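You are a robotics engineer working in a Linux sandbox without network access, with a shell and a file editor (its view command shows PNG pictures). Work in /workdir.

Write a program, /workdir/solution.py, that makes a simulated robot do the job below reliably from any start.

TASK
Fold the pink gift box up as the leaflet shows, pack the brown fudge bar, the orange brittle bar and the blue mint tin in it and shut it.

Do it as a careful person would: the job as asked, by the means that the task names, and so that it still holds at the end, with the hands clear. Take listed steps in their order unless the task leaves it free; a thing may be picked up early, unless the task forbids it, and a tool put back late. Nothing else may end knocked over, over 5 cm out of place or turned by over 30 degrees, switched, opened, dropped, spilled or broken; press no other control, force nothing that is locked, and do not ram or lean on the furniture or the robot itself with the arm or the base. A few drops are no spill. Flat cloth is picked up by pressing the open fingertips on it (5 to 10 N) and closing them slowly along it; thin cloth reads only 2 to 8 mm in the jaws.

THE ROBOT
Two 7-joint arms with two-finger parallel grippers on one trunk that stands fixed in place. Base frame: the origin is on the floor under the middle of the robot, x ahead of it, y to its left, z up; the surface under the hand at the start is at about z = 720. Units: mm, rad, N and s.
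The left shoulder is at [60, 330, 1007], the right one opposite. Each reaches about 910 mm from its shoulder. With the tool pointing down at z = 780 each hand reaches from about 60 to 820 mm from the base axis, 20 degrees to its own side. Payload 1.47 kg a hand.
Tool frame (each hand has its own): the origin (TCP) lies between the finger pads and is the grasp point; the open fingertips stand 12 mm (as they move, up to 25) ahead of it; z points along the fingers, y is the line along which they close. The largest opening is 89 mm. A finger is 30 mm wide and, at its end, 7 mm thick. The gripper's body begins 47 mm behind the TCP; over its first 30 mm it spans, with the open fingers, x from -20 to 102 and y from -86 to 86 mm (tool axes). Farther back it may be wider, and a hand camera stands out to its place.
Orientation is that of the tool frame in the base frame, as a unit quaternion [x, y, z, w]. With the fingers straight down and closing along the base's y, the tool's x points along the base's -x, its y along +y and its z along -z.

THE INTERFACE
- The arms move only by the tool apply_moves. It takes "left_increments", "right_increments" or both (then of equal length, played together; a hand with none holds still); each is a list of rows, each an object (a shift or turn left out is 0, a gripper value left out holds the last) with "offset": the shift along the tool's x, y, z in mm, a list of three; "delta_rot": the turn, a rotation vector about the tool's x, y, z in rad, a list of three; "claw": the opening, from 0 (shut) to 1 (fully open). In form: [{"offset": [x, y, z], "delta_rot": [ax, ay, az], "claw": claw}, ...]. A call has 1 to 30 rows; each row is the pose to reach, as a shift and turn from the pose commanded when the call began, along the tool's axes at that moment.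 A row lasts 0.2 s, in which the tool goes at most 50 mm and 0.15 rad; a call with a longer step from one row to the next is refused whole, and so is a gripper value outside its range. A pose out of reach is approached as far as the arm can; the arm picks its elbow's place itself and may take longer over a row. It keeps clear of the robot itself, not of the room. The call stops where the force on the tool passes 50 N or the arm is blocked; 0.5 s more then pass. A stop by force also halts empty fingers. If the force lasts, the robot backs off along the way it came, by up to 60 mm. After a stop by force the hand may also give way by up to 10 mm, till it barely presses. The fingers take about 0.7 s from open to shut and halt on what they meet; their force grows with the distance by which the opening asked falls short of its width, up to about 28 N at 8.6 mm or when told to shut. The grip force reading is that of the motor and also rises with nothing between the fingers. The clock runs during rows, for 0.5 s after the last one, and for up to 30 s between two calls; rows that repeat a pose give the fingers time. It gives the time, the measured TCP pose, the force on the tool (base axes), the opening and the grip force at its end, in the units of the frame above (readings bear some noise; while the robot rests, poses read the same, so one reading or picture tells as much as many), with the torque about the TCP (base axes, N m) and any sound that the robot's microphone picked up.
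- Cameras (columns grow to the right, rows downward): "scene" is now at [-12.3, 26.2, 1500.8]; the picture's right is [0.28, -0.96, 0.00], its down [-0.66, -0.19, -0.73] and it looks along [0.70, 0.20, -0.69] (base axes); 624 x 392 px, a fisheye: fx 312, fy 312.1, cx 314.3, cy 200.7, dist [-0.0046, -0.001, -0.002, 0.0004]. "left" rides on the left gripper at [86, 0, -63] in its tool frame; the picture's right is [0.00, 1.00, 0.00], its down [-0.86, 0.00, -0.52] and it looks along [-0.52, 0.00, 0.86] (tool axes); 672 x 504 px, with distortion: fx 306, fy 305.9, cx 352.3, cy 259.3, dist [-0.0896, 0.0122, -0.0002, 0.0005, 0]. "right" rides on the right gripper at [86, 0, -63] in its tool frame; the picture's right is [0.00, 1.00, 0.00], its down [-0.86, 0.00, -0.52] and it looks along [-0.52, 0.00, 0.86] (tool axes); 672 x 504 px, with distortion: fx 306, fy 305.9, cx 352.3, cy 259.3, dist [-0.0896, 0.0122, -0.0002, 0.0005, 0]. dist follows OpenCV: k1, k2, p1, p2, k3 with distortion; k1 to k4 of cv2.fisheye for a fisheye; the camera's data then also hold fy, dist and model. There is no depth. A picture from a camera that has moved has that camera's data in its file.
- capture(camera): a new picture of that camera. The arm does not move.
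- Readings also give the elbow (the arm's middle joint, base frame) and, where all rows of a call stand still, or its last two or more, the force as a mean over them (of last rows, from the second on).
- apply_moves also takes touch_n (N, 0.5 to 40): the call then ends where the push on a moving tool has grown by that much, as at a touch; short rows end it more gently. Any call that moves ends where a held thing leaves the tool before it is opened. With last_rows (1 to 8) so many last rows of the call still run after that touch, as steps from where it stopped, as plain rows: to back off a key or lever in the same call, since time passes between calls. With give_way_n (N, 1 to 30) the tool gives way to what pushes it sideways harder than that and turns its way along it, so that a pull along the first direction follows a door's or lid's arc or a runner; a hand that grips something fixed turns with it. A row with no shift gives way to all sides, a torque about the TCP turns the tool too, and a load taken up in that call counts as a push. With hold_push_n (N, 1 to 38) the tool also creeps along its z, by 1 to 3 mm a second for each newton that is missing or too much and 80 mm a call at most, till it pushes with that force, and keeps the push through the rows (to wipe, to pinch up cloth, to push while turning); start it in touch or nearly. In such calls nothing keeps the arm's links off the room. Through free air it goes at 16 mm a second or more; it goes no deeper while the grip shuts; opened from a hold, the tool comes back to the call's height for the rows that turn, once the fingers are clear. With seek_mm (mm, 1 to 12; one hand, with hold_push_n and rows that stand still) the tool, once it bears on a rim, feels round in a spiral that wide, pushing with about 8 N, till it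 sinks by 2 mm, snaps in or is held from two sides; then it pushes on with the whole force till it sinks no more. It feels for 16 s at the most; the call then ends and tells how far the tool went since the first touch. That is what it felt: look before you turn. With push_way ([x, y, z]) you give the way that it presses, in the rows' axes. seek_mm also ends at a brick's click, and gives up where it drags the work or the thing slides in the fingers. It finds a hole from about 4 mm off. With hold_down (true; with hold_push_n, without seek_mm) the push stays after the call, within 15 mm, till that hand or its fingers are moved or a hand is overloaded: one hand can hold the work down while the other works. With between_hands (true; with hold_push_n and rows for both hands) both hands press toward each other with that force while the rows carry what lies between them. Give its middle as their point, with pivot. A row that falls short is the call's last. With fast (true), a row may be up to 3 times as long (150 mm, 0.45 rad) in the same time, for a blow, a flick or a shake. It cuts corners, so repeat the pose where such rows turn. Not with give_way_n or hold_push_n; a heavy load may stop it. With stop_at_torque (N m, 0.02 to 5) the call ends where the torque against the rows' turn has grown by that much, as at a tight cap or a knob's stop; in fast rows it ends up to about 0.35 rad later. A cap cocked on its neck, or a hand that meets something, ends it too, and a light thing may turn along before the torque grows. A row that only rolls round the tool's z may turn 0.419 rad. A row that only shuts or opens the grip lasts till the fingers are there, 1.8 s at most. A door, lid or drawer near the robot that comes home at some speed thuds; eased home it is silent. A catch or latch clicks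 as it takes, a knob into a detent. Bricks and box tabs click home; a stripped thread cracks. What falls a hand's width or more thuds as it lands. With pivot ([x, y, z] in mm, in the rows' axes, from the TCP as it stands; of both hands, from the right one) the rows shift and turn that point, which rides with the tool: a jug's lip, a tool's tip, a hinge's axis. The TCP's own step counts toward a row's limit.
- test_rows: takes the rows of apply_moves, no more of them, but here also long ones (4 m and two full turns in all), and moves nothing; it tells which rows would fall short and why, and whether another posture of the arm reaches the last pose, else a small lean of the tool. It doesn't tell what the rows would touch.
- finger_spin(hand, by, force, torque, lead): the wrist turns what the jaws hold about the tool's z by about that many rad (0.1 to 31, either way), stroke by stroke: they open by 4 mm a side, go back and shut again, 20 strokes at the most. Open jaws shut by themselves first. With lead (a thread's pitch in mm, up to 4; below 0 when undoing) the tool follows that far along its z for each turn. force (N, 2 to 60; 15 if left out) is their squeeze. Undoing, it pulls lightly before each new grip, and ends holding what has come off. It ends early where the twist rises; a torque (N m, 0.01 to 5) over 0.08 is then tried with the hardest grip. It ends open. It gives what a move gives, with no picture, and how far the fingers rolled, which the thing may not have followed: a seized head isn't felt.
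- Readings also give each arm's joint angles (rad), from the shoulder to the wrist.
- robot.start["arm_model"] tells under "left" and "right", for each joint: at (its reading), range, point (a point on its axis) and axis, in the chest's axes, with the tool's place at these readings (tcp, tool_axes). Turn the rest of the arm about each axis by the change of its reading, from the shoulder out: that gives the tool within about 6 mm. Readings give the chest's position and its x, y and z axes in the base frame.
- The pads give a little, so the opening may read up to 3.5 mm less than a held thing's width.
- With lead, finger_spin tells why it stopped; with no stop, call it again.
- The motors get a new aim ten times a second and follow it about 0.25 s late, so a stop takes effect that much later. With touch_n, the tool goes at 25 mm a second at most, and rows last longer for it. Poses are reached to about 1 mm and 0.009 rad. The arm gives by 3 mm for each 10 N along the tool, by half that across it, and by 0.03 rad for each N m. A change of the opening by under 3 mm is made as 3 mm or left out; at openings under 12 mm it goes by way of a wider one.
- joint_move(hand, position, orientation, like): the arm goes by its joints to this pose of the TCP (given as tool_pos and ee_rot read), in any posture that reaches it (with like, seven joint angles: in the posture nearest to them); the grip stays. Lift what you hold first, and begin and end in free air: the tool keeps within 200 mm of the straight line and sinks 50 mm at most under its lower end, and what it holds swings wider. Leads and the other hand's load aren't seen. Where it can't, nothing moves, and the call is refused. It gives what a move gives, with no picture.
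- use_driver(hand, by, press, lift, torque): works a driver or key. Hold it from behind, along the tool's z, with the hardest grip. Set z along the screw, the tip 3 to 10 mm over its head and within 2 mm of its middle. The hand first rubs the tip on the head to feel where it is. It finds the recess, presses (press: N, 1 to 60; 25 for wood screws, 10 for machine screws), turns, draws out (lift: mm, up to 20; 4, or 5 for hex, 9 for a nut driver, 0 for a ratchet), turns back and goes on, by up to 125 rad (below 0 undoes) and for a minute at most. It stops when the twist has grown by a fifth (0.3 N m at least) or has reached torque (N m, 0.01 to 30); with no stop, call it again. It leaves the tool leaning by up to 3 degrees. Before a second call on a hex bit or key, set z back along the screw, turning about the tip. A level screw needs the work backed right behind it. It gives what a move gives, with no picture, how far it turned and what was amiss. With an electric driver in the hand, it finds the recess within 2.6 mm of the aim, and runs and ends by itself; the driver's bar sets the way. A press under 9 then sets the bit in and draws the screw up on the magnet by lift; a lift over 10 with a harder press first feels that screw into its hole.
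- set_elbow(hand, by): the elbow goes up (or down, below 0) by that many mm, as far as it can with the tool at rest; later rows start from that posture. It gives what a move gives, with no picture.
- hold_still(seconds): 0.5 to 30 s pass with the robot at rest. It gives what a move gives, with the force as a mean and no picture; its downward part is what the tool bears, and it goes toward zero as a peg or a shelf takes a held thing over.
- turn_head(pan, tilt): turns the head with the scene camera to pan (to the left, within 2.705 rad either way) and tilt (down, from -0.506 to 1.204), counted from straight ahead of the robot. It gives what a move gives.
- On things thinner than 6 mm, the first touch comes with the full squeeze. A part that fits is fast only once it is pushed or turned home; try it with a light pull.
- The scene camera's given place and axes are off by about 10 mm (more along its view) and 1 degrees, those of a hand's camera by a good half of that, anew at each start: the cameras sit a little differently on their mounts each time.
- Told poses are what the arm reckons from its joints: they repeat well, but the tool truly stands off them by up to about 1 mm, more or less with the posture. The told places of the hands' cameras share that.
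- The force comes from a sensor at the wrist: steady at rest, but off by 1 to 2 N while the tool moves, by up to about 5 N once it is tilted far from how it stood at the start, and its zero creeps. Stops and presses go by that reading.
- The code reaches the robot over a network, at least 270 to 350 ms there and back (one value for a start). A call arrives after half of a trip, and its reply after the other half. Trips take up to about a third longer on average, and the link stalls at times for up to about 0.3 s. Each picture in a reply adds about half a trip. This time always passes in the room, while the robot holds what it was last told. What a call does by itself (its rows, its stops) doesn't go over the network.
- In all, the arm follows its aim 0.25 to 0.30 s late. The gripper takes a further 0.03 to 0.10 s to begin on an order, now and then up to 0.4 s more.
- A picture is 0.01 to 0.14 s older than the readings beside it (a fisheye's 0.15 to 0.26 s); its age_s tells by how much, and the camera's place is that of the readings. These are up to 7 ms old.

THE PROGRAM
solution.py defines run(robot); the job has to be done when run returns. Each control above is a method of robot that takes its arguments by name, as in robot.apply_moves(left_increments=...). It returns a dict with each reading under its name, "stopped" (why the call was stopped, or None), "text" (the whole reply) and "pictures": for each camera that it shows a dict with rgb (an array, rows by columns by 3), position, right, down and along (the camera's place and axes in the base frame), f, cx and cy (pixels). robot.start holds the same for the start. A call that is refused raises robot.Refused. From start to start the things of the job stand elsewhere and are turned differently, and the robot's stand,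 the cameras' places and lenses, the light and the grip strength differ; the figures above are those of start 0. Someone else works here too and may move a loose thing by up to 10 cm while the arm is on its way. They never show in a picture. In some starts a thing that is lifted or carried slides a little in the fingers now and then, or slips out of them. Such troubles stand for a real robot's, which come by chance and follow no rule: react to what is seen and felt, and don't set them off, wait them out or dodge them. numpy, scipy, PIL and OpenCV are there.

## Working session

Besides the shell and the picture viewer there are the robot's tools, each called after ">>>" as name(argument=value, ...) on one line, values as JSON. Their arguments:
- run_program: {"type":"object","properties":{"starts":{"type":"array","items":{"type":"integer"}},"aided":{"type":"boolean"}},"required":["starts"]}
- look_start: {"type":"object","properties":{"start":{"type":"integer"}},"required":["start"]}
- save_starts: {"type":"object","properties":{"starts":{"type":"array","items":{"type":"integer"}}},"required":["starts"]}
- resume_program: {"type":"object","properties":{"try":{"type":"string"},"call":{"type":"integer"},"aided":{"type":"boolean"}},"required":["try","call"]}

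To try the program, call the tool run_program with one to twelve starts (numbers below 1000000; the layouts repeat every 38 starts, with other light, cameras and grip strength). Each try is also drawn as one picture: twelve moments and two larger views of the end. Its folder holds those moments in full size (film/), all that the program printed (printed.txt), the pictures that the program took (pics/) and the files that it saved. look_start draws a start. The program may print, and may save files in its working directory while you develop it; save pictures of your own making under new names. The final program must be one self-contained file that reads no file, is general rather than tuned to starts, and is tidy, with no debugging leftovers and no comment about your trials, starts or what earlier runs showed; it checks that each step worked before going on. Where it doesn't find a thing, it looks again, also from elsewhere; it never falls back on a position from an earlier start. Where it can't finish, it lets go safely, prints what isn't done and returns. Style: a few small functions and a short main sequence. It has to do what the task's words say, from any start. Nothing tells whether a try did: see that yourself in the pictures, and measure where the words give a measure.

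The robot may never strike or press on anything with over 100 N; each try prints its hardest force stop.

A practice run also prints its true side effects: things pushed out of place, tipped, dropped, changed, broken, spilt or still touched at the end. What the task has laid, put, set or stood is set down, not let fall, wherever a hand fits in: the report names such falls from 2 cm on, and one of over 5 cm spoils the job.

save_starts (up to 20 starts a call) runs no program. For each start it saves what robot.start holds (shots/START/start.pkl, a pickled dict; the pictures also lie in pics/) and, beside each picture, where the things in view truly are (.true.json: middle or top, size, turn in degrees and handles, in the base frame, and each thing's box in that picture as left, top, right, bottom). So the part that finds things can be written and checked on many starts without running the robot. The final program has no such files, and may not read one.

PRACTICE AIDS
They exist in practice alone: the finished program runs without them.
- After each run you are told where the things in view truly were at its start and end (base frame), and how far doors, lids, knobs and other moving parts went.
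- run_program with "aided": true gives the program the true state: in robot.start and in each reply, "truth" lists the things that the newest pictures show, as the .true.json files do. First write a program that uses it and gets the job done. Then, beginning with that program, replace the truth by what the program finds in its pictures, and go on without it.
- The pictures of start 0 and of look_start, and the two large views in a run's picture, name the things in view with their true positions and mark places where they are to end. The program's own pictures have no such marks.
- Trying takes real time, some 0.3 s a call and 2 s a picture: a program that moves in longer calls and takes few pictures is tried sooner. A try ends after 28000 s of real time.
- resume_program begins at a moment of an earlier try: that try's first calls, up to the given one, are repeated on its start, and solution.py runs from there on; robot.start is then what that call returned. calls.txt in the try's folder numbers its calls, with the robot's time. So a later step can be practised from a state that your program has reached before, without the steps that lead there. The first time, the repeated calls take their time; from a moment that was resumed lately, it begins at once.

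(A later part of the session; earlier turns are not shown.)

>>> run_program(starts=[40,49,50,62,71,61,74,68], aided=true)

```text
start 40: the program ran to its end; ended at 1140 s after 525 calls; force stops 0; side effects: none; picture: runs/048_start40/film.png
truly, at the start (base frame, mm): pink gift box middle [508.0, -210.0, 721.0], turned -53.0 degrees; brown fudge bar middle [355.0, 10.0, 728.0], turned -108.0 degrees; pink gift box inside top [510.0, -209.0, 723.0], turned -53.0 degrees; orange brittle bar middle [309.0, -195.0, 728.0], turned 133.0 degrees; blue mint tin middle [717.0, -335.0, 728.0], turned 149.0 degrees; pink gift box left back ear middle [509.0, -84.0, 721.0], turned to 0.0 degrees (shut 90.0, open 0.0); pink gift box left side middle [448.0, -129.0, 721.0], turned to -0.0 degrees (shut 90.0, open 0.0); pink gift box left lid wing middle [574.0, -48.0, 721.0], turned to 0.0 degrees (shut 90.0, open 0.0); pink gift box left front ear middle [386.0, -175.0, 721.0], turned to -0.0 degrees (shut 90.0, open 0.0); pink gift box back wall middle [570.0, -165.0, 721.0], turned to 0.0 degrees (shut 90.0, open 0.0); pink gift box lid middle [627.0, -122.0, 721.0], turned to 0.0 degrees (shut 90.0, open 0.0); pink gift box lid flap middle [680.0, -83.0, 721.0], turned to 0.0 degrees (shut 90.0, open 0.0); pink gift box front wall middle [447.0, -255.0, 721.0], turned to -0.0 degrees (shut 90.0, open 0.0); pink gift box inner wall middle [411.0, -282.0, 721.0], turned to 0.0 degrees (shut 90.0, open 0.0); pink gift box wall top middle [429.0, -269.0, 721.0], turned to -0.0 degrees (shut 90.0, open 0.0); pink gift box right front ear middle [506.0, -337.0, 721.0], turned to -0.0 degrees (shut 90.0, open 0.0)
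truly, at the end (base frame, mm): pink gift box inside top [531.0, 14.0, 723.0], turned -2.0 degrees; pink gift box wall top middle [529.0, -42.0, 761.0], turned to 80.8 degrees (shut 90.0, open 0.0); pink gift box back wall middle [534.0, 69.0, 741.0], turned to 87.0 degrees (shut 90.0, open 0.0); pink gift box left lid wing middle [455.0, 20.0, 744.0], turned to 93.0 degrees (shut 90.0, open 0.0); pink gift box front wall middle [529.0, -45.0, 741.0], turned to 89.3 degrees (shut 90.0, open 0.0); pink gift box left side middle [450.0, 15.0, 741.0], turned to 90.9 degrees (shut 90.0, open 0.0); pink gift box inner wall middle [529.0, -38.0, 742.0], turned to 98.0 degrees (shut 90.0, open 0.0); pink gift box lid middle [531.0, 19.0, 758.0], turned to 96.0 degrees (shut 90.0, open 0.0)
truly, parts that move: pink gift box left back ear turns from 90 (shut) to 0 (open) degrees: 0 at the start, -73.4 to 153.1 on the way, 89.3 at the end; pink gift box left side turns from 90 (shut) to 0 (open) degrees: -0 at the start, -0 to 158.8 on the way, 90.9 at the end; pink gift box left lid wing turns from 90 (shut) to 0 (open) degrees: 0 at the start, 0 to 157.3 on the way, 93 at the end; pink gift box left front ear turns from 90 (shut) to 0 (open) degrees: -0 at the start, -73.5 to 155 on the way, 89.5 at the end; pink gift box back wall turns from 90 (shut) to 0 (open) degrees: 0 at the start, -0.3 to 91 on the way, 87 at the end; pink gift box lid turns from 90 (shut) to 0 (open) degrees: 0 at the start, 0 to 96 on the way, 96 at the end; pink gift box lid flap turns from 90 (shut) to 0 (open) degrees: 0 at the start, 0 to 104.5 on the way, 83.4 at the end; pink gift box front wall turns from 90 (shut) to 0 (open) degrees: -0 at the start, -0 to 90.8 on the way, 89.3 at the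 end
The box is folded, packed and shut.
1139 END front=89 top=81 inner=98 back=87 lid=96 flap=83 ns=91 nw=93 nfe=90 nbe=89 fs=91 fw=99 ffe=90 fbe=89 [-50   5   3]1 [48  4  3]2 [-2  3  3]-88

start 49: the program ran to its end; ended at 1073 s after 505 calls; force stops 0; side effects: none; picture: runs/048_start49/film.png
truly, at the start (base frame, mm): pink gift box middle [546.0, -45.0, 721.0], turned -70.0 degrees; brown fudge bar middle [334.0, 90.0, 728.0], turned -5.0 degrees; pink gift box inside top [548.0, -44.0, 723.0], turned -70.0 degrees; orange brittle bar middle [478.0, -265.0, 728.0], turned -134.0 degrees; blue mint tin middle [780.0, -295.0, 728.0], turned -140.0 degrees; pink gift box left front ear middle [439.0, 24.0, 721.0], turned to -0.0 degrees (shut 90.0, open 0.0); pink gift box right front ear middle [508.0, -166.0, 721.0], turned to -0.0 degrees (shut 90.0, open 0.0); pink gift box left side middle [512.0, 51.0, 721.0], turned to -0.0 degrees (shut 90.0, open 0.0); pink gift box inner wall middle [432.0, -86.0, 721.0], turned to 0.0 degrees (shut 90.0, open 0.0); pink gift box wall top middle [453.0, -78.0, 721.0], turned to -0.0 degrees (shut 90.0, open 0.0); pink gift box front wall middle [475.0, -70.0, 721.0], turned to -0.0 degrees (shut 90.0, open 0.0); pink gift box left back ear middle [583.0, 76.0, 721.0], turned to 0.0 degrees (shut 90.0, open 0.0); pink gift box right side middle [581.0, -140.0, 721.0], turned to -0.0 degrees (shut 90.0, open 0.0); pink gift box back wall middle [618.0, -19.0, 721.0], turned to 0.0 degrees (shut 90.0, open 0.0); pink gift box left lid wing middle [656.0, 92.0, 721.0], turned to 0.0 degrees (shut 90.0, open 0.0); pink gift box right back ear middle [652.0, -114.0, 721.0], turned to 0.0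 degrees (shut 90.0, open 0.0)
truly, at the end (base frame, mm): pink gift box inside top [539.0, 22.0, 723.0], turned 5.0 degrees; pink gift box back wall middle [534.0, 78.0, 741.0], turned to 86.8 degrees (shut 90.0, open 0.0); pink gift box left lid wing middle [462.0, 19.0, 746.0], turned to 93.1 degrees (shut 90.0, open 0.0); pink gift box wall top middle [543.0, -33.0, 761.0], turned to 80.8 degrees (shut 90.0, open 0.0); pink gift box lid middle [538.0, 28.0, 760.0], turned to 93.7 degrees (shut 90.0, open 0.0); pink gift box left side middle [458.0, 14.0, 741.0], turned to 90.9 degrees (shut 90.0, open 0.0); pink gift box front wall middle [544.0, -36.0, 741.0], turned to 89.3 degrees (shut 90.0, open 0.0); pink gift box inner wall middle [543.0, -29.0, 742.0], turned to 98.1 degrees (shut 90.0, open 0.0); pink gift box lid flap middle [543.0, -24.0, 744.0], turned to 85.6 degrees (shut 90.0, open 0.0)
truly, parts that move: pink gift box left front ear turns from 90 (shut) to 0 (open) degrees: -0 at the start, -72.8 to 154.8 on the way, 89.5 at the end; pink gift box right front ear turns from 90 (shut) to 0 (open) degrees: -0 at the start, -77 to 155.4 on the way, 89.5 at the end; pink gift box left side turns from 90 (shut) to 0 (open) degrees: -0 at the start, -0 to 158.6 on the way, 90.9 at the end; pink gift box inner wall turns from 90 (shut) to 0 (open) degrees: 0 at the start, 0 to 109 on the way, 98.1 at the end; pink gift box wall top turns from 90 (shut) to 0 (open) degrees: -0 at the start, -0 to 98.7 on the way, 80.8 at the end; pink gift box front wall turns from 90 (shut) to 0 (open) degrees: -0 at the start, -0 to 90.8 on the way, 89.3 at the end; pink gift box left back ear turns from 90 (shut) to 0 (open) degrees: 0 at the start, -72.8 to 156.4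 on the way, 89.3 at the end; pink gift box right side turns from 90 (shut) to 0 (open) degrees: -0 at the start, -0 to 160 on the way, 90.7 at the end
The box is folded, packed and shut.
1071 END front=89 top=81 inner=98 back=87 lid=94 flap=86 ns=91 nw=93 nfe=90 nbe=89 fs=91 fw=100 ffe=90 fbe=89 [-49   5   3]-1 [49  1  3]2 [0 4 3]85

start 50: the program ran to its end; ended at 1510 s after 747 calls; force stops 0; side effects: none; picture: runs/048_start50/film.png
truly, at the start (base frame, mm): pink gift box middle [521.0, -462.0, 721.0], turned 98.0 degrees; brown fudge bar middle [380.0, -94.0, 728.0], turned 92.0 degrees; pink gift box inside top [520.0, -463.0, 723.0], turned 98.0 degrees; orange brittle bar middle [552.0, -232.0, 728.0], turned -12.0 degrees; blue mint tin middle [753.0, -226.0, 728.0], turned -95.0 degrees; pink gift box lid flap middle [310.0, -491.0, 721.0], turned to 0.0 degrees (shut 90.0, open 0.0); pink gift box right lid wing middle [361.0, -392.0, 721.0], turned to 0.0 degrees (shut 90.0, open 0.0); pink gift box lid middle [376.0, -482.0, 721.0], turned to 0.0 degrees (shut 90.0, open 0.0); pink gift box right back ear middle [433.0, -373.0, 721.0], turned to 0.0 degrees (shut 90.0, open 0.0); pink gift box back wall middle [446.0, -473.0, 721.0], turned to 0.0 degrees (shut 90.0, open 0.0); pink gift box left lid wing middle [386.0, -573.0, 721.0], turned to 0.0 degrees (shut 90.0, open 0.0); pink gift box left back ear middle [460.0, -572.0, 721.0], turned to 0.0 degrees (shut 90.0, open 0.0); pink gift box right side middle [508.0, -362.0, 721.0], turned to -0.0 degrees (shut 90.0, open 0.0); pink gift box left side middle [535.0, -563.0, 721.0], turned to -0.0 degrees (shut 90.0, open 0.0); pink gift box right front ear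 middle [584.0, -352.0, 721.0], turned to -0.0 degrees (shut 90.0, open 0.0); pink gift box front wall middle [597.0, -452.0, 721.0], turned to -0.0 degrees (shut 90.0, open 0.0)
truly, at the end (base frame, mm): pink gift box middle [533.0, 13.0, 721.0], turned 175.0 degrees; brown fudge bar middle [581.0, 2.0, 731.0], turned -98.0 degrees; pink gift box inside top [533.0, 12.0, 723.0], turned 175.0 degrees; orange brittle bar middle [483.0, 11.0, 731.0], turned -94.0 degrees; blue mint tin middle [533.0, 8.0, 731.0], turned -99.0 degrees; pink gift box lid flap middle [528.0, -48.0, 863.0], turned to 56.1 degrees (shut 90.0, open 0.0); pink gift box right lid wing middle [452.0, -44.0, 805.0], turned to 94.4 degrees (shut 90.0, open 0.0); pink gift box lid middle [526.0, -64.0, 804.0], turned to 41.9 degrees (shut 90.0, open 0.0); pink gift box wall top middle [538.0, 67.0, 761.0], turned to 81.4 degrees (shut 90.0, open 0.0); pink gift box left lid wing middle [602.0, -57.0, 805.0], turned to 99.1 degrees (shut 90.0, open 0.0); pink gift box front wall middle [538.0, 70.0, 741.0], turned to 89.3 degrees (shut 90.0, open 0.0); pink gift box right back ear middle [469.0, -36.0, 740.0], turned to 87.2 degrees (shut 90.0, open 0.0); pink gift box inner wall middle [537.0, 63.0, 742.0], turned to 97.4 degrees (shut 90.0, open 0.0); pink gift box back wall middle [527.0, -55.0, 737.0], turned to 51.5 degrees (shut 90.0, open 0.0); pink gift box right side middle [452.0, 20.0, 741.0], turned to 90.9 degrees (shut 90.0, open 0.0); pink gift box left back ear middle [587.0, -46.0, 741.0], turned to 87.1 degrees (shut 90.0, open 0.0)
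truly, parts that move: pink gift box lid flap turns from 90 (shut) to 0 (open) degrees: 0 at the start, 0 to 103.7 on the way, 56.1 at the end; pink gift box right lid wing turns from 90 (shut) to 0 (open) degrees: 0 at the start, 0 to 159.1 on the way, 94.4 at the end; pink gift box lid turns from 90 (shut) to 0 (open) degrees: 0 at the start, 0 to 72.1 on the way, 41.9 at the end; pink gift box right back ear turns from 90 (shut) to 0 (open) degrees: 0 at the start, -71.7 to 155.7 on the way, 87.2 at the end; pink gift box back wall turns from 90 (shut) to 0 (open) degrees: 0 at the start, -0.3 to 91.1 on the way, 51.5 at the end; pink gift box left lid wing turns from 90 (shut) to 0 (open) degrees: 0 at the start, 0 to 168.1 on the way, 99.1 at the end; pink gift box left back ear turns from 90 (shut) to 0 (open) degrees: 0 at the start, -77.2 to 151.6 on the way, 87.1 at the end; pink gift box right side turns from 90 (shut) to 0 (open) degrees: -0 at the start, -0 to 158.3 on the way, 90.9 at the end
Trying again to shut the box: the card did not stay so
Trying again to shut the box: the card did not stay so
Trying again to shut the box: the card did not stay so
Trying again to shut the box: the card did not stay so
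Stopped: could not shut the box. Not done: shut the box.
1508 END front=89 top=81 inner=97 back=52 lid=42 flap=56 ns=91 nw=94 nfe=90 nbe=87 fs=91 fw=99 ffe=90 fbe=87 [-49   7   3]-3 [50  6  3]1 [0 5 3]-85

start 62: the program ran to its end; ended at 1214 s after 586 calls; force stops 0; side effects: none; picture: runs/048_start62/film.png
truly, at the start (base frame, mm): pink gift box middle [647.0, 259.0, 721.0], turned 26.0 degrees; brown fudge bar middle [418.0, 158.0, 728.0], turned 13.0 degrees; pink gift box inside top [646.0, 260.0, 723.0], turned 26.0 degrees; orange brittle bar middle [565.0, -5.0, 728.0], turned 38.0 degrees; blue mint tin middle [822.0, 20.0, 728.0], turned 161.0 degrees; pink gift box left front ear middle [590.0, 145.0, 721.0], turned to -0.0 degrees (shut 90.0, open 0.0); pink gift box left back ear middle [523.0, 282.0, 721.0], turned to 0.0 degrees (shut 90.0, open 0.0); pink gift box left lid wing middle [500.0, 353.0, 721.0], turned to 0.0 degrees (shut 90.0, open 0.0); pink gift box left side middle [556.0, 214.0, 721.0], turned to -0.0 degrees (shut 90.0, open 0.0); pink gift box back wall middle [614.0, 327.0, 721.0], turned to 0.0 degrees (shut 90.0, open 0.0); pink gift box lid middle [582.0, 391.0, 721.0], turned to 0.0 degrees (shut 90.0, open 0.0); pink gift box inner wall middle [700.0, 149.0, 721.0], turned to 0.0 degrees (shut 90.0, open 0.0); pink gift box wall top middle [691.0, 169.0, 721.0], turned to -0.0 degrees (shut 90.0, open 0.0); pink gift box lid flap middle [553.0, 451.0, 721.0], turned to 0.0 degrees (shut 90.0, open 0.0); pink gift box front wall middle [681.0, 190.0, 721.0], turned to -0.0 degrees (shut 90.0, open 0.0)
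truly, at the end (base frame, mm): pink gift box inside top [530.0, 89.0, 723.0], turned 7.0 degrees; pink gift box back wall middle [523.0, 144.0, 741.0], turned to 87.0 degrees (shut 90.0, open 0.0); pink gift box left lid wing middle [454.0, 83.0, 744.0], turned to 92.4 degrees (shut 90.0, open 0.0); pink gift box lid middle [529.0, 94.0, 758.0], turned to 96.0 degrees (shut 90.0, open 0.0); pink gift box left side middle [449.0, 77.0, 741.0], turned to 90.9 degrees (shut 90.0, open 0.0); pink gift box wall top middle [537.0, 34.0, 761.0], turned to 80.8 degrees (shut 90.0, open 0.0); pink gift box inner wall middle [536.0, 38.0, 742.0], turned to 98.0 degrees (shut 90.0, open 0.0); pink gift box right side middle [611.0, 97.0, 741.0], turned to 90.9 degrees (shut 90.0, open 0.0); pink gift box front wall middle [537.0, 31.0, 741.0], turned to 89.3 degrees (shut 90.0, open 0.0)
truly, parts that move: pink gift box left front ear turns from 90 (shut) to 0 (open) degrees: -0 at the start, -71 to 153.9 on the way, 89.5 at the end; pink gift box left back ear turns from 90 (shut) to 0 (open) degrees: 0 at the start, -71 to 153.5 on the way, 89.3 at the end; pink gift box left lid wing turns from 90 (shut) to 0 (open) degrees: 0 at the start, 0 to 157.2 on the way, 92.4 at the end; pink gift box left side turns from 90 (shut) to 0 (open) degrees: -0 at the start, -0 to 158.1 on the way, 90.9 at the end; pink gift box back wall turns from 90 (shut) to 0 (open) degrees: 0 at the start, -0.3 to 91 on the way, 87 at the end; pink gift box lid turns from 90 (shut) to 0 (open) degrees: 0 at the start, 0 to 96 on the way, 96 at the end; pink gift box inner wall turns from 90 (shut) to 0 (open) degrees: 0 at the start, -0.5 to 108.1 on the way, 98 at the end; pink gift box wall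 top turns from 90 (shut) to 0 (open) degrees: -0 at the start, -0 to 98.6 on the way, 80.8 at the end
The box is folded, packed and shut.
1212 END front=89 top=81 inner=98 back=87 lid=96 flap=83 ns=91 nw=92 nfe=90 nbe=89 fs=91 fw=100 ffe=90 fbe=89 [-49   3   3]-2 [50  5  3]2 [1 5 3]83

start 71: the program ran to its end; ended at 726 s after 370 calls; force stops 0; side effects: gift brittle on the floor; gift brittle was dropped, not set down; picture: runs/048_start71/film.png
truly, at the start (base frame, mm): pink gift box middle [532.0, -515.0, 721.0], turned -37.0 degrees; brown fudge bar middle [334.0, -277.0, 728.0], turned 3.0 degrees; pink gift box inside top [533.0, -514.0, 723.0], turned -37.0 degrees; orange brittle bar middle [324.0, -433.0, 728.0], turned 172.0 degrees; blue mint tin middle [734.0, -469.0, 728.0], turned 101.0 degrees; pink gift box left front ear middle [405.0, -517.0, 721.0], turned to -0.0 degrees (shut 90.0, open 0.0); pink gift box left side middle [451.0, -455.0, 721.0], turned to -0.0 degrees (shut 90.0, open 0.0); pink gift box inner wall middle [459.0, -613.0, 721.0], turned to 0.0 degrees (shut 90.0, open 0.0); pink gift box wall top middle [473.0, -595.0, 721.0], turned to -0.0 degrees (shut 90.0, open 0.0); pink gift box front wall middle [487.0, -576.0, 721.0], turned to -0.0 degrees (shut 90.0, open 0.0); pink gift box left back ear middle [497.0, -394.0, 721.0], turned to 0.0 degrees (shut 90.0, open 0.0); pink gift box right front ear middle [567.0, -638.0, 721.0], turned to -0.0 degrees (shut 90.0, open 0.0); pink gift box back wall middle [578.0, -454.0, 721.0], turned to 0.0 degrees (shut 90.0, open 0.0); pink gift box right side middle [613.0, -576.0, 721.0], turned to -0.0 degrees (shut 90.0, open 0.0); pink gift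 box left lid wing middle [549.0, -341.0, 721.0], turned to 0.0 degrees (shut 90.0, open 0.0); pink gift box lid middle [621.0, -397.0, 721.0], turned to 0.0 degrees (shut 90.0, open 0.0)
truly, at the end (base frame, mm): 
truly, parts that move: pink gift box left front ear turns from 90 (shut) to 0 (open) degrees: -0 at the start, -0 to -0 on the way, 0 at the end; pink gift box left side turns from 90 (shut) to 0 (open) degrees: -0 at the start, -0 to -0 on the way, 0 at the end; pink gift box inner wall turns from 90 (shut) to 0 (open) degrees: 0 at the start, 0 to 0 on the way, -0 at the end; pink gift box wall top turns from 90 (shut) to 0 (open) degrees: -0 at the start, -0 to -0 on the way, -0 at the end; pink gift box front wall turns from 90 (shut) to 0 (open) degrees: -0 at the start, -0 to -0 on the way, 0 at the end; pink gift box left back ear turns from 90 (shut) to 0 (open) degrees: 0 at the start, 0 to 0 on the way, 0 at the end; pink gift box right front ear turns from 90 (shut) to 0 (open) degrees: -0 at the start, -0 to -0 on the way, 0 at the end; pink gift box back wall turns from 90 (shut) to 0 (open) degrees: 0 at the start, 0 to 0 on the way, -0 at the end
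Trying again to lay the blank ready: there is no room for the brittle bar
Trying again to lay the blank ready: the brittle bar is not under the hand
Stopped: the brittle bar was not found. Not done: lay the blank ready; fold the sides up; fold the ears in; lock the front wall; fold the wings and the flap in; raise the back wall and the lid; pack the sweets; shut the box.
 724 END  [383 203   0]43 [353 -90  81]76 [ 27 342   0]73

start 61: the program ran to its end; ended at 1074 s after 522 calls; force stops 0; side effects: none; picture: runs/048_start61/film.png
truly, at the start (base frame, mm): pink gift box middle [507.0, -195.0, 721.0], turned -45.0 degrees; brown fudge bar middle [425.0, 52.0, 728.0], turned -169.0 degrees; pink gift box inside top [508.0, -193.0, 723.0], turned -45.0 degrees; orange brittle bar middle [296.0, -8.0, 728.0], turned 98.0 degrees; blue mint tin middle [695.0, -443.0, 728.0], turned -31.0 degrees; pink gift box inner wall middle [420.0, -281.0, 721.0], turned to 0.0 degrees (shut 90.0, open 0.0); pink gift box wall top middle [436.0, -265.0, 721.0], turned to -0.0 degrees (shut 90.0, open 0.0); pink gift box front wall middle [453.0, -248.0, 721.0], turned to -0.0 degrees (shut 90.0, open 0.0); pink gift box right front ear middle [523.0, -321.0, 721.0], turned to -0.0 degrees (shut 90.0, open 0.0); pink gift box left front ear middle [380.0, -178.0, 721.0], turned to -0.0 degrees (shut 90.0, open 0.0); pink gift box right side middle [578.0, -266.0, 721.0], turned to -0.0 degrees (shut 90.0, open 0.0); pink gift box left side middle [435.0, -123.0, 721.0], turned to -0.0 degrees (shut 90.0, open 0.0); pink gift box left back ear middle [489.0, -70.0, 721.0], turned to 0.0 degrees (shut 90.0, open 0.0); pink gift box back wall middle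 [561.0, -141.0, 721.0], turned to 0.0 degrees (shut 90.0, open 0.0); pink gift box left lid wing middle [548.0, -24.0, 721.0], turned to 0.0 degrees (shut 90.0, open 0.0); pink gift box right back ear middle [631.0, -213.0, 721.0], turned to 0.0 degrees (shut 90.0, open 0.0)
truly, at the end (base frame, mm): pink gift box inside top [520.0, 3.0, 723.0], turned -3.0 degrees; pink gift box wall top middle [518.0, -53.0, 761.0], turned to 80.8 degrees (shut 90.0, open 0.0); pink gift box front wall middle [518.0, -56.0, 741.0], turned to 89.3 degrees (shut 90.0, open 0.0); pink gift box back wall middle [523.0, 58.0, 741.0], turned to 87.0 degrees (shut 90.0, open 0.0); pink gift box inner wall middle [518.0, -49.0, 742.0], turned to 98.0 degrees (shut 90.0, open 0.0); pink gift box left lid wing middle [445.0, 10.0, 744.0], turned to 94.8 degrees (shut 90.0, open 0.0); pink gift box left side middle [439.0, 5.0, 741.0], turned to 90.8 degrees (shut 90.0, open 0.0); pink gift box lid middle [520.0, 8.0, 758.0], turned to 96.0 degrees (shut 90.0, open 0.0)
truly, parts that move: pink gift box inner wall turns from 90 (shut) to 0 (open) degrees: 0 at the start, 0 to 108.5 on the way, 98 at the end; pink gift box wall top turns from 90 (shut) to 0 (open) degrees: -0 at the start, -0 to 98.6 on the way, 80.8 at the end; pink gift box front wall turns from 90 (shut) to 0 (open) degrees: -0 at the start, -0 to 90.8 on the way, 89.3 at the end; pink gift box right front ear turns from 90 (shut) to 0 (open) degrees: -0 at the start, -77.4 to 154.1 on the way, 89.5 at the end; pink gift box left front ear turns from 90 (shut) to 0 (open) degrees: -0 at the start, -73 to 155.1 on the way, 89.5 at the end; pink gift box right side turns from 90 (shut) to 0 (open) degrees: -0 at the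 start, -0 to 160.1 on the way, 90.8 at the end; pink gift box left side turns from 90 (shut) to 0 (open) degrees: -0 at the start, -0 to 158.7 on the way, 90.8 at the end; pink gift box left back ear turns from 90 (shut) to 0 (open) degrees: 0 at the start, -73 to 152.5 on the way, 89.3 at the end
Trying again to pack the mint tin: the fingers have no room beside the mint tin
The box is folded, packed and shut.
1073 END front=89 top=81 inner=98 back=87 lid=96 flap=83 ns=91 nw=95 nfe=90 nbe=89 fs=91 fw=100 ffe=90 fbe=89 [-51   7   3]1 [48  3  3]2 [-2  3  3]-87

start 74: the program ran to its end; ended at 1087 s after 502 calls; force stops 0; side effects: none; picture: runs/048_start74/film.png
truly, at the start (base frame, mm): pink gift box middle [539.0, 19.0, 721.0], turned -108.0 degrees; brown fudge bar middle [375.0, 187.0, 728.0], turned 133.0 degrees; pink gift box inside top [540.0, 18.0, 723.0], turned -108.0 degrees; orange brittle bar middle [337.0, 15.0, 728.0], turned -116.0 degrees; blue mint tin middle [662.0, -295.0, 728.0], turned 61.0 degrees; pink gift box left front ear middle [497.0, 139.0, 721.0], turned to -0.0 degrees (shut 90.0, open 0.0); pink gift box inner wall middle [423.0, 57.0, 721.0], turned to 0.0 degrees (shut 90.0, open 0.0); pink gift box wall top middle [444.0, 50.0, 721.0], turned to -0.0 degrees (shut 90.0, open 0.0); pink gift box right front ear middle [433.0, -53.0, 721.0], turned to -0.0 degrees (shut 90.0, open 0.0); pink gift box right side middle [507.0, -77.0, 721.0], turned to -0.0 degrees (shut 90.0, open 0.0); pink gift box front wall middle [466.0, 43.0, 721.0], turned to -0.0 degrees (shut 90.0, open 0.0); pink gift box left side middle [570.0, 115.0, 721.0], turned to -0.0 degrees (shut 90.0, open 0.0); pink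 gift box right back ear middle [579.0, -101.0, 721.0], turned to 0.0 degrees (shut 90.0, open 0.0); pink gift box left back ear middle [642.0, 91.0, 721.0], turned to 0.0 degrees (shut 90.0, open 0.0); pink gift box right lid wing middle [652.0, -115.0, 721.0], turned to 0.0 degrees (shut 90.0, open 0.0); pink gift box back wall middle [611.0, -5.0, 721.0], turned to 0.0 degrees (shut 90.0, open 0.0)
truly, at the end (base frame, mm): pink gift box inside top [544.0, -21.0, 723.0], turned 177.0 degrees; pink gift box back wall middle [541.0, -77.0, 741.0], turned to 86.9 degrees (shut 90.0, open 0.0); pink gift box right lid wing middle [468.0, -20.0, 745.0], turned to 93.2 degrees (shut 90.0, open 0.0); pink gift box wall top middle [547.0, 34.0, 761.0], turned to 80.8 degrees (shut 90.0, open 0.0); pink gift box lid middle [544.0, -27.0, 759.0], turned to 94.6 degrees (shut 90.0, open 0.0); pink gift box right side middle [463.0, -15.0, 741.0], turned to 90.9 degrees (shut 90.0, open 0.0); pink gift box front wall middle [547.0, 37.0, 741.0], turned to 89.3 degrees (shut 90.0, open 0.0); pink gift box inner wall middle [547.0, 30.0, 742.0], turned to 98.1 degrees (shut 90.0, open 0.0); pink gift box lid flap middle [547.0, 26.0, 742.0], turned to 84.7 degrees (shut 90.0, open 0.0)
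truly, parts that move: pink gift box left front ear turns from 90 (shut) to 0 (open) degrees: -0 at the start, -77.2 to 156.1 on the way, 89.5 at the end; pink gift box inner wall turns from 90 (shut) to 0 (open) degrees: 0 at the start, 0 to 108.6 on the way, 98.1 at the end; pink gift box wall top turns from 90 (shut) to 0 (open) degrees: -0 at the start, -0 to 98.7 on the way, 80.8 at the end; pink gift box right front ear turns from 90 (shut) to 0 (open) degrees: -0 at the start, -73.1 to 153.3 on the way, 89.5 at the end; pink gift box right side turns from 90 (shut) to 0 (open) degrees: -0 at the start, -0 to 158.7 on the way, 90.9 at the end; pink gift box front wall turns from 90 (shut) to 0 (open) degrees: -0 at the start, -0 to 90.8 on the way, 89.3 at the end; pink gift box left side turns from 90 (shut) to 0 (open) degrees: -0 at the start, -0 to 160 on the way, 90.9 at the end; pink gift box right back ear turns from 90 (shut) to 0 (open) degrees: 0 at the start, -73.1 to 154.6 on the way, 89.3 at the end
Trying again to pack the fudge bar: the fudge bar is not under the hand
The box is folded, packed and shut.
1086 END front=89 top=81 inner=98 back=87 lid=95 flap=85 ns=91 nw=93 nfe=90 nbe=89 fs=91 fw=100 ffe=90 fbe=89 [-50   6   3]0 [49  6  3]-1 [-2  3  3]-87

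start 68: the program ran to its end; ended at 1256 s after 614 calls; force stops 0; side effects: none; picture: runs/048_start68/film.png
truly, at the start (base frame, mm): pink gift box middle [518.0, -189.0, 721.0], turned 93.0 degrees; brown fudge bar middle [374.0, -1.0, 728.0], turned 174.0 degrees; pink gift box inside top [516.0, -189.0, 723.0], turned 93.0 degrees; orange brittle bar middle [376.0, 84.0, 728.0], turned -26.0 degrees; blue mint tin middle [848.0, -133.0, 728.0], turned -86.0 degrees; pink gift box lid flap middle [304.0, -202.0, 721.0], turned to 0.0 degrees (shut 90.0, open 0.0); pink gift box lid middle [371.0, -198.0, 721.0], turned to 0.0 degrees (shut 90.0, open 0.0); pink gift box left lid wing middle [374.0, -289.0, 721.0], turned to 0.0 degrees (shut 90.0, open 0.0); pink gift box right lid wing middle [363.0, -107.0, 721.0], turned to 0.0 degrees (shut 90.0, open 0.0); pink gift box back wall middle [442.0, -194.0, 721.0], turned to 0.0 degrees (shut 90.0, open 0.0); pink gift box left back ear middle [448.0, -294.0, 721.0], turned to 0.0 degrees (shut 90.0, open 0.0); pink gift box right back ear middle [437.0, -93.0, 721.0], turned to 0.0 degrees (shut 90.0, open 0.0); pink gift box right side middle [512.0, -88.0, 721.0], turned to -0.0 degrees (shut 90.0, open 0.0); pink gift box right front ear middle [589.0, -84.0, 721.0], turned to -0.0 degrees (shut 90.0, open 0.0); pink gift box left side middle [524.0, -290.0, 721.0], turned to -0.0 degrees (shut 90.0, open 0.0); pink gift box front wall middle [594.0, -185.0, 721.0], turned to -0.0 degrees (shut 90.0, open 0.0)
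truly, at the end (base frame, mm): pink gift box inside top [531.0, -23.0, 723.0], turned 179.0 degrees; pink gift box back wall middle [531.0, -79.0, 741.0], turned to 86.9 degrees (shut 90.0, open 0.0); pink gift box right lid wing middle [455.0, -26.0, 745.0], turned to 92.3 degrees (shut 90.0, open 0.0); pink gift box wall top middle [532.0, 32.0, 761.0], turned to 80.8 degrees (shut 90.0, open 0.0); pink gift box lid middle [531.0, -28.0, 759.0], turned to 94.6 degrees (shut 90.0, open 0.0); pink gift box right side middle [450.0, -20.0, 741.0], turned to 90.8 degrees (shut 90.0, open 0.0); pink gift box front wall middle [532.0, 36.0, 741.0], turned to 89.3 degrees (shut 90.0, open 0.0); pink gift box inner wall middle [532.0, 28.0, 742.0], turned to 98.0 degrees (shut 90.0, open 0.0); pink gift box lid flap middle [532.0, 24.0, 743.0], turned to 84.8 degrees (shut 90.0, open 0.0)
truly, parts that move: pink gift box lid flap turns from 90 (shut) to 0 (open) degrees: 0 at the start, 0 to 110.5 on the way, 84.8 at the end; pink gift box lid turns from 90 (shut) to 0 (open) degrees: 0 at the start, 0 to 94.6 on the way, 94.6 at the end; pink gift box left lid wing turns from 90 (shut) to 0 (open) degrees: 0 at the start, 0 to 165.3 on the way, 97.9 at the end; pink gift box right lid wing turns from 90 (shut) to 0 (open) degrees: 0 at the start, 0 to 157.1 on the way, 92.3 at the end; pink gift box back wall turns from 90 (shut) to 0 (open) degrees: 0 at the start, -0.3 to 91 on the way, 86.9 at the end; pink gift box left back ear turns from 90 (shut) to 0 (open) degrees: 0 at the start, -77 to 152.4 on the way, 89.3 at the end; pink gift box right back ear turns from 90 (shut) to 0 (open) degrees: 0 at the start, -72.9 to 155.9 on the way, 89.3 at the end; pink gift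 box right side turns from 90 (shut) to 0 (open) degrees: -0 at the start, -0 to 158.7 on the way, 90.8 at the end
Trying again to lay the blank ready: the fudge bar has moved
Trying again to pack the brittle bar: stopped (left hand): the held thing left the tool; the commanded pose is now the measured one
The box is folded, packed and shut.
1255 END front=89 top=81 inner=98 back=87 lid=95 flap=85 ns=91 nw=92 nfe=90 nbe=89 fs=91 fw=98 ffe=90 fbe=89 [-50   5   3]0 [49  5  3]-2 [1 3 3]-89
```

```bash
cd /workdir && cp -r dev dev_048; cut -c1-190 runs/048_start71/log.txt | head -70
```

```text
  15 table [307.3 105. ] -5.0 0.75 [313.  104.7] -6.0 0.78
  18 blank [ 532. -515.] -37.0 err [-1.7  8.4] 0.8
  18 sweets f0.74[2. 4.] b0.81[6. 4.] m0.81[6. 8.]
  28 see fudge bar 0.78 right [ 334. -277.  720.] err [-2. -4.  0.] 0.0
  34 see fudge bar 0.61 right [ 334. -277.  720.] err [-1. -4.  0.] 0.0
  41 inhand fudge bar [ 3.8 -0.  -3.6]
  58 blank [ 532. -515.] -37.0 err [-2.3  8.5] 0.8
  75 sweets f0.74[ 4. -4.] b0.82[7. 3.] m0.83[6. 8.]
  82 see brittle bar 0.75 right [ 324. -433.  720.] err [-2. -3.  0.] 2.0
  89 see brittle bar 0.72 right [ 324. -433.  720.] err [-1. -3.  0.] 2.0
  98 inhand brittle bar [ 1.6  0.2 -3.5]
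 118 blank [ 532. -515.] -37.0 err [-2.3  8.7] 0.8
 135 sweets f0.74[ 4. -3.] b0.70[0. 7.] m0.83[6. 8.]
 142 see mint tin 0.84 right [ 734. -469.  720.] err [-2. -4.  0.] 0.0
 149 see mint tin 0.69 right [ 734. -469.  720.] err [-1. -4.  0.] 0.0
 155 inhand mint tin [ 0.1  0.5 -0.4]
 174 blank [ 532. -515.] -37.0 err [-2.5  8.7] 0.9
 204 sweets f0.80[9. 4.] b0.70[1. 7.] m0.67[-2.  8.]
 204 spin right to [ 561.2 -549.3] 274
 232 blank [ 575. -575.] -76.0 err [5.1 7.4] 0.5
 262 sweets f0.80[8. 3.] b0.60[-2.  8.] m0.77[-1.  8.]
 262 drag right to [ 525.4 -407.6] 644
 296 blank [ 528. -417.] -72.0 err [3.4 6.3] 0.4
 326 sweets f0.81[8. 2.] b0.58[2. 9.] m0.77[2. 9.]
 334 see brittle bar 0.85 right [ 711. -190.  720.] err [-4. -5.  0.] 0.0
 341 see brittle bar 0.83 right [ 711. -190.  720.] err [-3. -5.  0.] 0.0
 346 inhand brittle bar [1.6 0.7 0.6]
 364 blank [ 528. -417.] -72.0 err [3.1 6.6] 0.4
 393 sweets f0.80[8. 1.] b0.63[-6.  7.] m0.60[-5. 10.]
 402 see mint tin 0.86 right [ 812. -260.  720.] err [-3. -4.  0.] 0.0
 409 see mint tin 0.81 right [ 812. -260.  720.] err [-2. -5.  0.] 0.0
 420 inhand mint tin [ 0.8 -0.   1.6]
 437 blank [ 528. -417.] -72.0 err [2.8 6.1] 0.4
 455 sweets f0.74[ 6. -3.] b0.63[-6.  6.] m0.82[9. 6.]
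 455 spin right to [ 543.5 -321.3] 598
 484 blank [ 544. -309.] -117.0 err [-7.7 -0.4] 0.3
 501 sweets f0.68[  0. -11.] b0.62[-9. 10.] m0.81[5. 9.]
 501 spin right to [ 619.2 -245.1] 913
 532 blank [ 630. -246.] -163.0 err [-6.2 -7.4] 0.8
 549 sweets f0.71[ 0. -7.] b0.61[-6.  8.] m0.82[ 8. 11.]
 556 see brittle bar 0.84 right [803. -88. 720.] err [ 0. -5.  0.] 0.0
 563 see brittle bar 0.83 right [803. -88. 720.] err [ 1. -5.  0.] 0.0
 568 inhand brittle bar [-0.1 -0.4  1.8]
 600 inhand brittle bar [-3.3  1.6  6.6]
 618   carry/set_down/lower r [-189.8  -82.5   20.1] F[-0.6  1.1  0.7] w36.0/0 stopped in row 12 (right hand): the held thing left the tool; the commanded pose is now the measured one 
Trying again to lay the blank ready: there is no room for the brittle bar
 641 blank [ 630. -246.] -163.0 err [-5.7 -7.9] 0.8
 670 sweets f0.80[10.  9.] b0.37[-60. -47.] m0.81[ 7. 12.]
 680   carry/pick_up/glide r [354.2 -85.6  80.4] F[-0.6 -0.1  0.5] w62.4/0  ['heard: thud']
Trying again to lay the blank ready: the brittle bar is not under the hand
 688 blank [ 630. -246.] -163.0 err [-6.2 -7.7] 0.8
Stopped: the brittle bar was not found. Not done: lay the blank ready; fold the sides up; fold the ears in; lock the front wall; fold the wings and the flap in; raise the back wall and the l
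 724 END  [383 203   0]43 [353 -90  81]76 [ 27 342   0]73
```

```bash
cd /workdir && for r in 048_start50 048_start68; do grep -E 'close_lid|roll_lid' runs/$r/trace.txt | head -24 | cut -c1-86 | sed 's/close_lid.//'; grep -E 'shut_box|look_inside' runs/$r/log.txt | tail -5 | cut -c1-110; done
```

```text
1263   shut_box/hover l [  0.3 -81.  191.8] F[ 0.  -0.7  0.5] w88.3/0   q[0.
1265   shut_box/hover r [ -0.4 195.4 176.1] F[-0.1  0.1  0.2] w57.6/0   q[0.
1268   shut_box/grip l [ -0.1 -74.8 181. ] F[ 0.   0.  -0.2] w0.0/18   q[0.3
1270   glide/glide l [ -0.3 -75.7  89.9] F[ 0.3  0.  -0.4] w0.0/18   q[0.3 0
1274   press/touch l [ -0.4 -47.3  45.8] F[-0.3 -0.2  0.4] w0.0/17 touch  q[
1275   press/push l [ -0.9 -46.1  45.8] F[ 4.3 -2.3 12.9] w0.0/17   q[0.3 0.
1277   glide/glide r [  0.9 195.1  58.5] F[ 0.1  0.2 -0.1] w0.0/18   q[0.1 0
1279   run/shut_box/r [ -0.1 120.4  55.8] F[ 0.3  0.1 -0.4] w0.0/18   q[-0.1
1281   run/shut_box/r [-0.9 52.5 57. ] F[0.1 1.8 2.3] w0.0/17   q[-0.   0.5 
1283   run/shut_box/r [-1.  41.8 55.4] F[0.5 4.8 2. ] w0.0/16   q[0.  0.5 0.
1286   shut_box/push r [-0.9 39.7 54.2] F[ 8.3  8.7 19.9] w0.0/17   q[0.  0.
1287   relieve/push r [-1.  39.8 54.3] F[-0.9  6.9 20. ] w0.0/18   q[-0.   0
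1289   shut_box/glide l [  0.3 -76.9  58.3] F[-0.2 -0.  -0.3] w0.0/18   q[0.
1291   roll_lid/push r [-1.1 37.  50.1] F[ 1.5  7.6 22.5] w0.0/17   q[0.2 0.
1293   run/shut_box/l [  0.  -61.5  78.3] F[-0.   0.4 -0.2] w0.0/18   q[ 0.6
1296   run/shut_box/l [ -0.2 -44.7  60.4] F[ 0.8 -3.8 -0.1] w0.0/17   q[ 0.6
1298   roll_lid/push r [-1.1 35.9 48.7] F[-0.5  7.5 20. ] w0.0/18   q[0.3 0.
1300   roll_lid/push r [-1.2 35.7 47.9] F[ 0.8  9.3 21.9] w0.0/17   q[0.4 0.
1301   run/shut_box/l [ -2.3 -46.3  55.3] F[ 1.2 -6.9  6. ] w0.0/17   q[ 0.6
1303   roll_lid/push r [-1.1 35.9 48.2] F[ 3.1 10.4 23.4] w0.0/17   q[ 0.5  
1305   run/shut_box/l [ -0.1 -68.   62.6] F[-0.   0.5 -0.3] w0.0/17   q[ 0.6
1306   shut_box/glide l [   0.1 -112.6   92.4] F[ 0.2  0.5 -0.3] w0.0/18   q
1307   roll_lid/push r [-1.  35.7 48.1] F[-0.2  8.  22.1] w0.0/17   q[ 0.5  
1309   roll_lid/push r [-1.  35.3 47.9] F[-0.3  8.  22.1] w0.0/17   q[ 0.6  
1259 look_inside [544. -30.] 178.0 err [ 0.6 -2. ] 0.2
1318 shut_box [540. -16.] 177.0 err [ 0.6 -1.3] 0.2 seen back=49 lid=44 flap=49 | true front=89 top=81 inner=9
1379 shut_box [537. -11.] 176.0 err [-0. -1.] 0.3 seen back=49 lid=44 flap=50 | true front=89 top=81 inner=98 
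1441 shut_box [534.  -6.] 176.0 err [ 0.2 -1.3] 0.2 seen back=49 lid=44 flap=52 | true front=89 top=81 inner=9
1501 shut_box [533.  13.] 175.0 err [-0.1  1.1] -0.5 seen back=53 lid=42 flap=54 | true front=89 top=81 inner=
1192   shut_box/hover l [ -0.4 -81.5 194.1] F[ 0.4  0.9 -0.6] w88.8/0   q[0.
1194   shut_box/hover r [ -0.3 195.1 178.9] F[ 0.6  0.6 -0.2] w58.4/0   q[-0
1197   shut_box/grip l [ -0.4 -75.2 183.5] F[0.2 0.  0. ] w0.0/21   q[0.3 0.
1198   glide/glide l [  0.7 -75.3  90.4] F[0.3 0.3 0. ] w0.0/21   q[0.3 0.4 
1202   press/touch l [ -0.  -46.6  47.7] F[-0.1 -0.3  0.1] w0.0/20 touch  q[
1204   press/push l [ -0.8 -45.5  47.6] F[ 5.4 -3.3 13.2] w0.0/21   q[0.3 0.
1205   glide/glide r [  0. 195.  58.] F[-0.3 -0.3  0.1] w0.0/20   q[0.  0.3 
1207   run/shut_box/r [  0.8 119.7  55.6] F[ 1.1  0.7 -0.2] w0.0/20   q[-0.2
1210   run/shut_box/r [ 0.1 52.6 56.6] F[1.  2.4 0.7] w0.0/22   q[-0.1  0.4 
1211   run/shut_box/r [-0.3 42.7 55.4] F[1.4 6.3 1.7] w0.0/21   q[-0.1  0.5 
1214   shut_box/push r [-0.6 40.  53.1] F[ 7.   9.1 18.8] w0.0/21   q[-0.1  
1216   relieve/push r [-0.6 40.  53.1] F[ 1.3  7.6 20.4] w0.0/21   q[-0.1  0
1217   shut_box/glide l [ -0.2 -77.1  60.3] F[-0.1  0.1  0.1] w0.0/20   q[0.
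1219   roll_lid/push r [-0.9 37.  49.7] F[ 2.5  8.1 21.8] w0.0/21   q[0.1 0.
1222   run/shut_box/l [  0.1 -60.5  78.2] F[-0.2 -0.5  0.3] w0.0/20   q[ 0.5
1224   run/shut_box/l [  0.2 -44.4  60.9] F[ 0.6 -5.4  0.9] w0.0/21   q[ 0.6
1226   roll_lid/push r [-0.9 35.8 48.4] F[ 0.4  7.3 21.6] w0.0/21   q[0.2 0.
1228   roll_lid/push r [-0.8 35.5 47.8] F[ 0.6  8.6 21.4] w0.0/21   q[0.3 0.
1229   run/shut_box/l [  0.5 -45.7  50.8] F[ 0.3 -7.   0.5] w0.0/21   q[ 0.6
1231   roll_lid/push r [-0.8 34.9 46. ] F[-0.1  8.5 22.1] w0.0/21   q[0.4 0.
1233   run/shut_box/l [  0.1 -66.7  62.5] F[-0.3 -0.7  0.6] w0.0/21   q[ 0.5
1235   shut_box/glide l [  -0.6 -111.5   91.5] F[-0.3 -0.4  0.2] w0.0/21   q
1236   roll_lid/push r [-0.7 33.5 42.7] F[-1.9  5.1 19. ] w0.0/21   q[ 0.5  
1238   roll_lid/push r [-0.6 33.1 40.9] F[-1.2  4.9 20.4] w0.0/22   q[ 0.6  
1081 look_inside [534. -25.] 180.0 err [-0.1  0.3] -0.2
1120 look_inside [534. -25.] 180.0 err [-0.   0.2] -0.2
1137 look_inside [534. -25.] 180.0 err [0.3 0.2] -0.2
1188 look_inside [534. -25.] 180.0 err [0.1 0.2] -0.3
1248 shut_box [531. -21.] 179.0 err [-0.8  0.1] 0.6 seen back=86 lid=93 flap=82 | true front=89 top=81 inner=9
```

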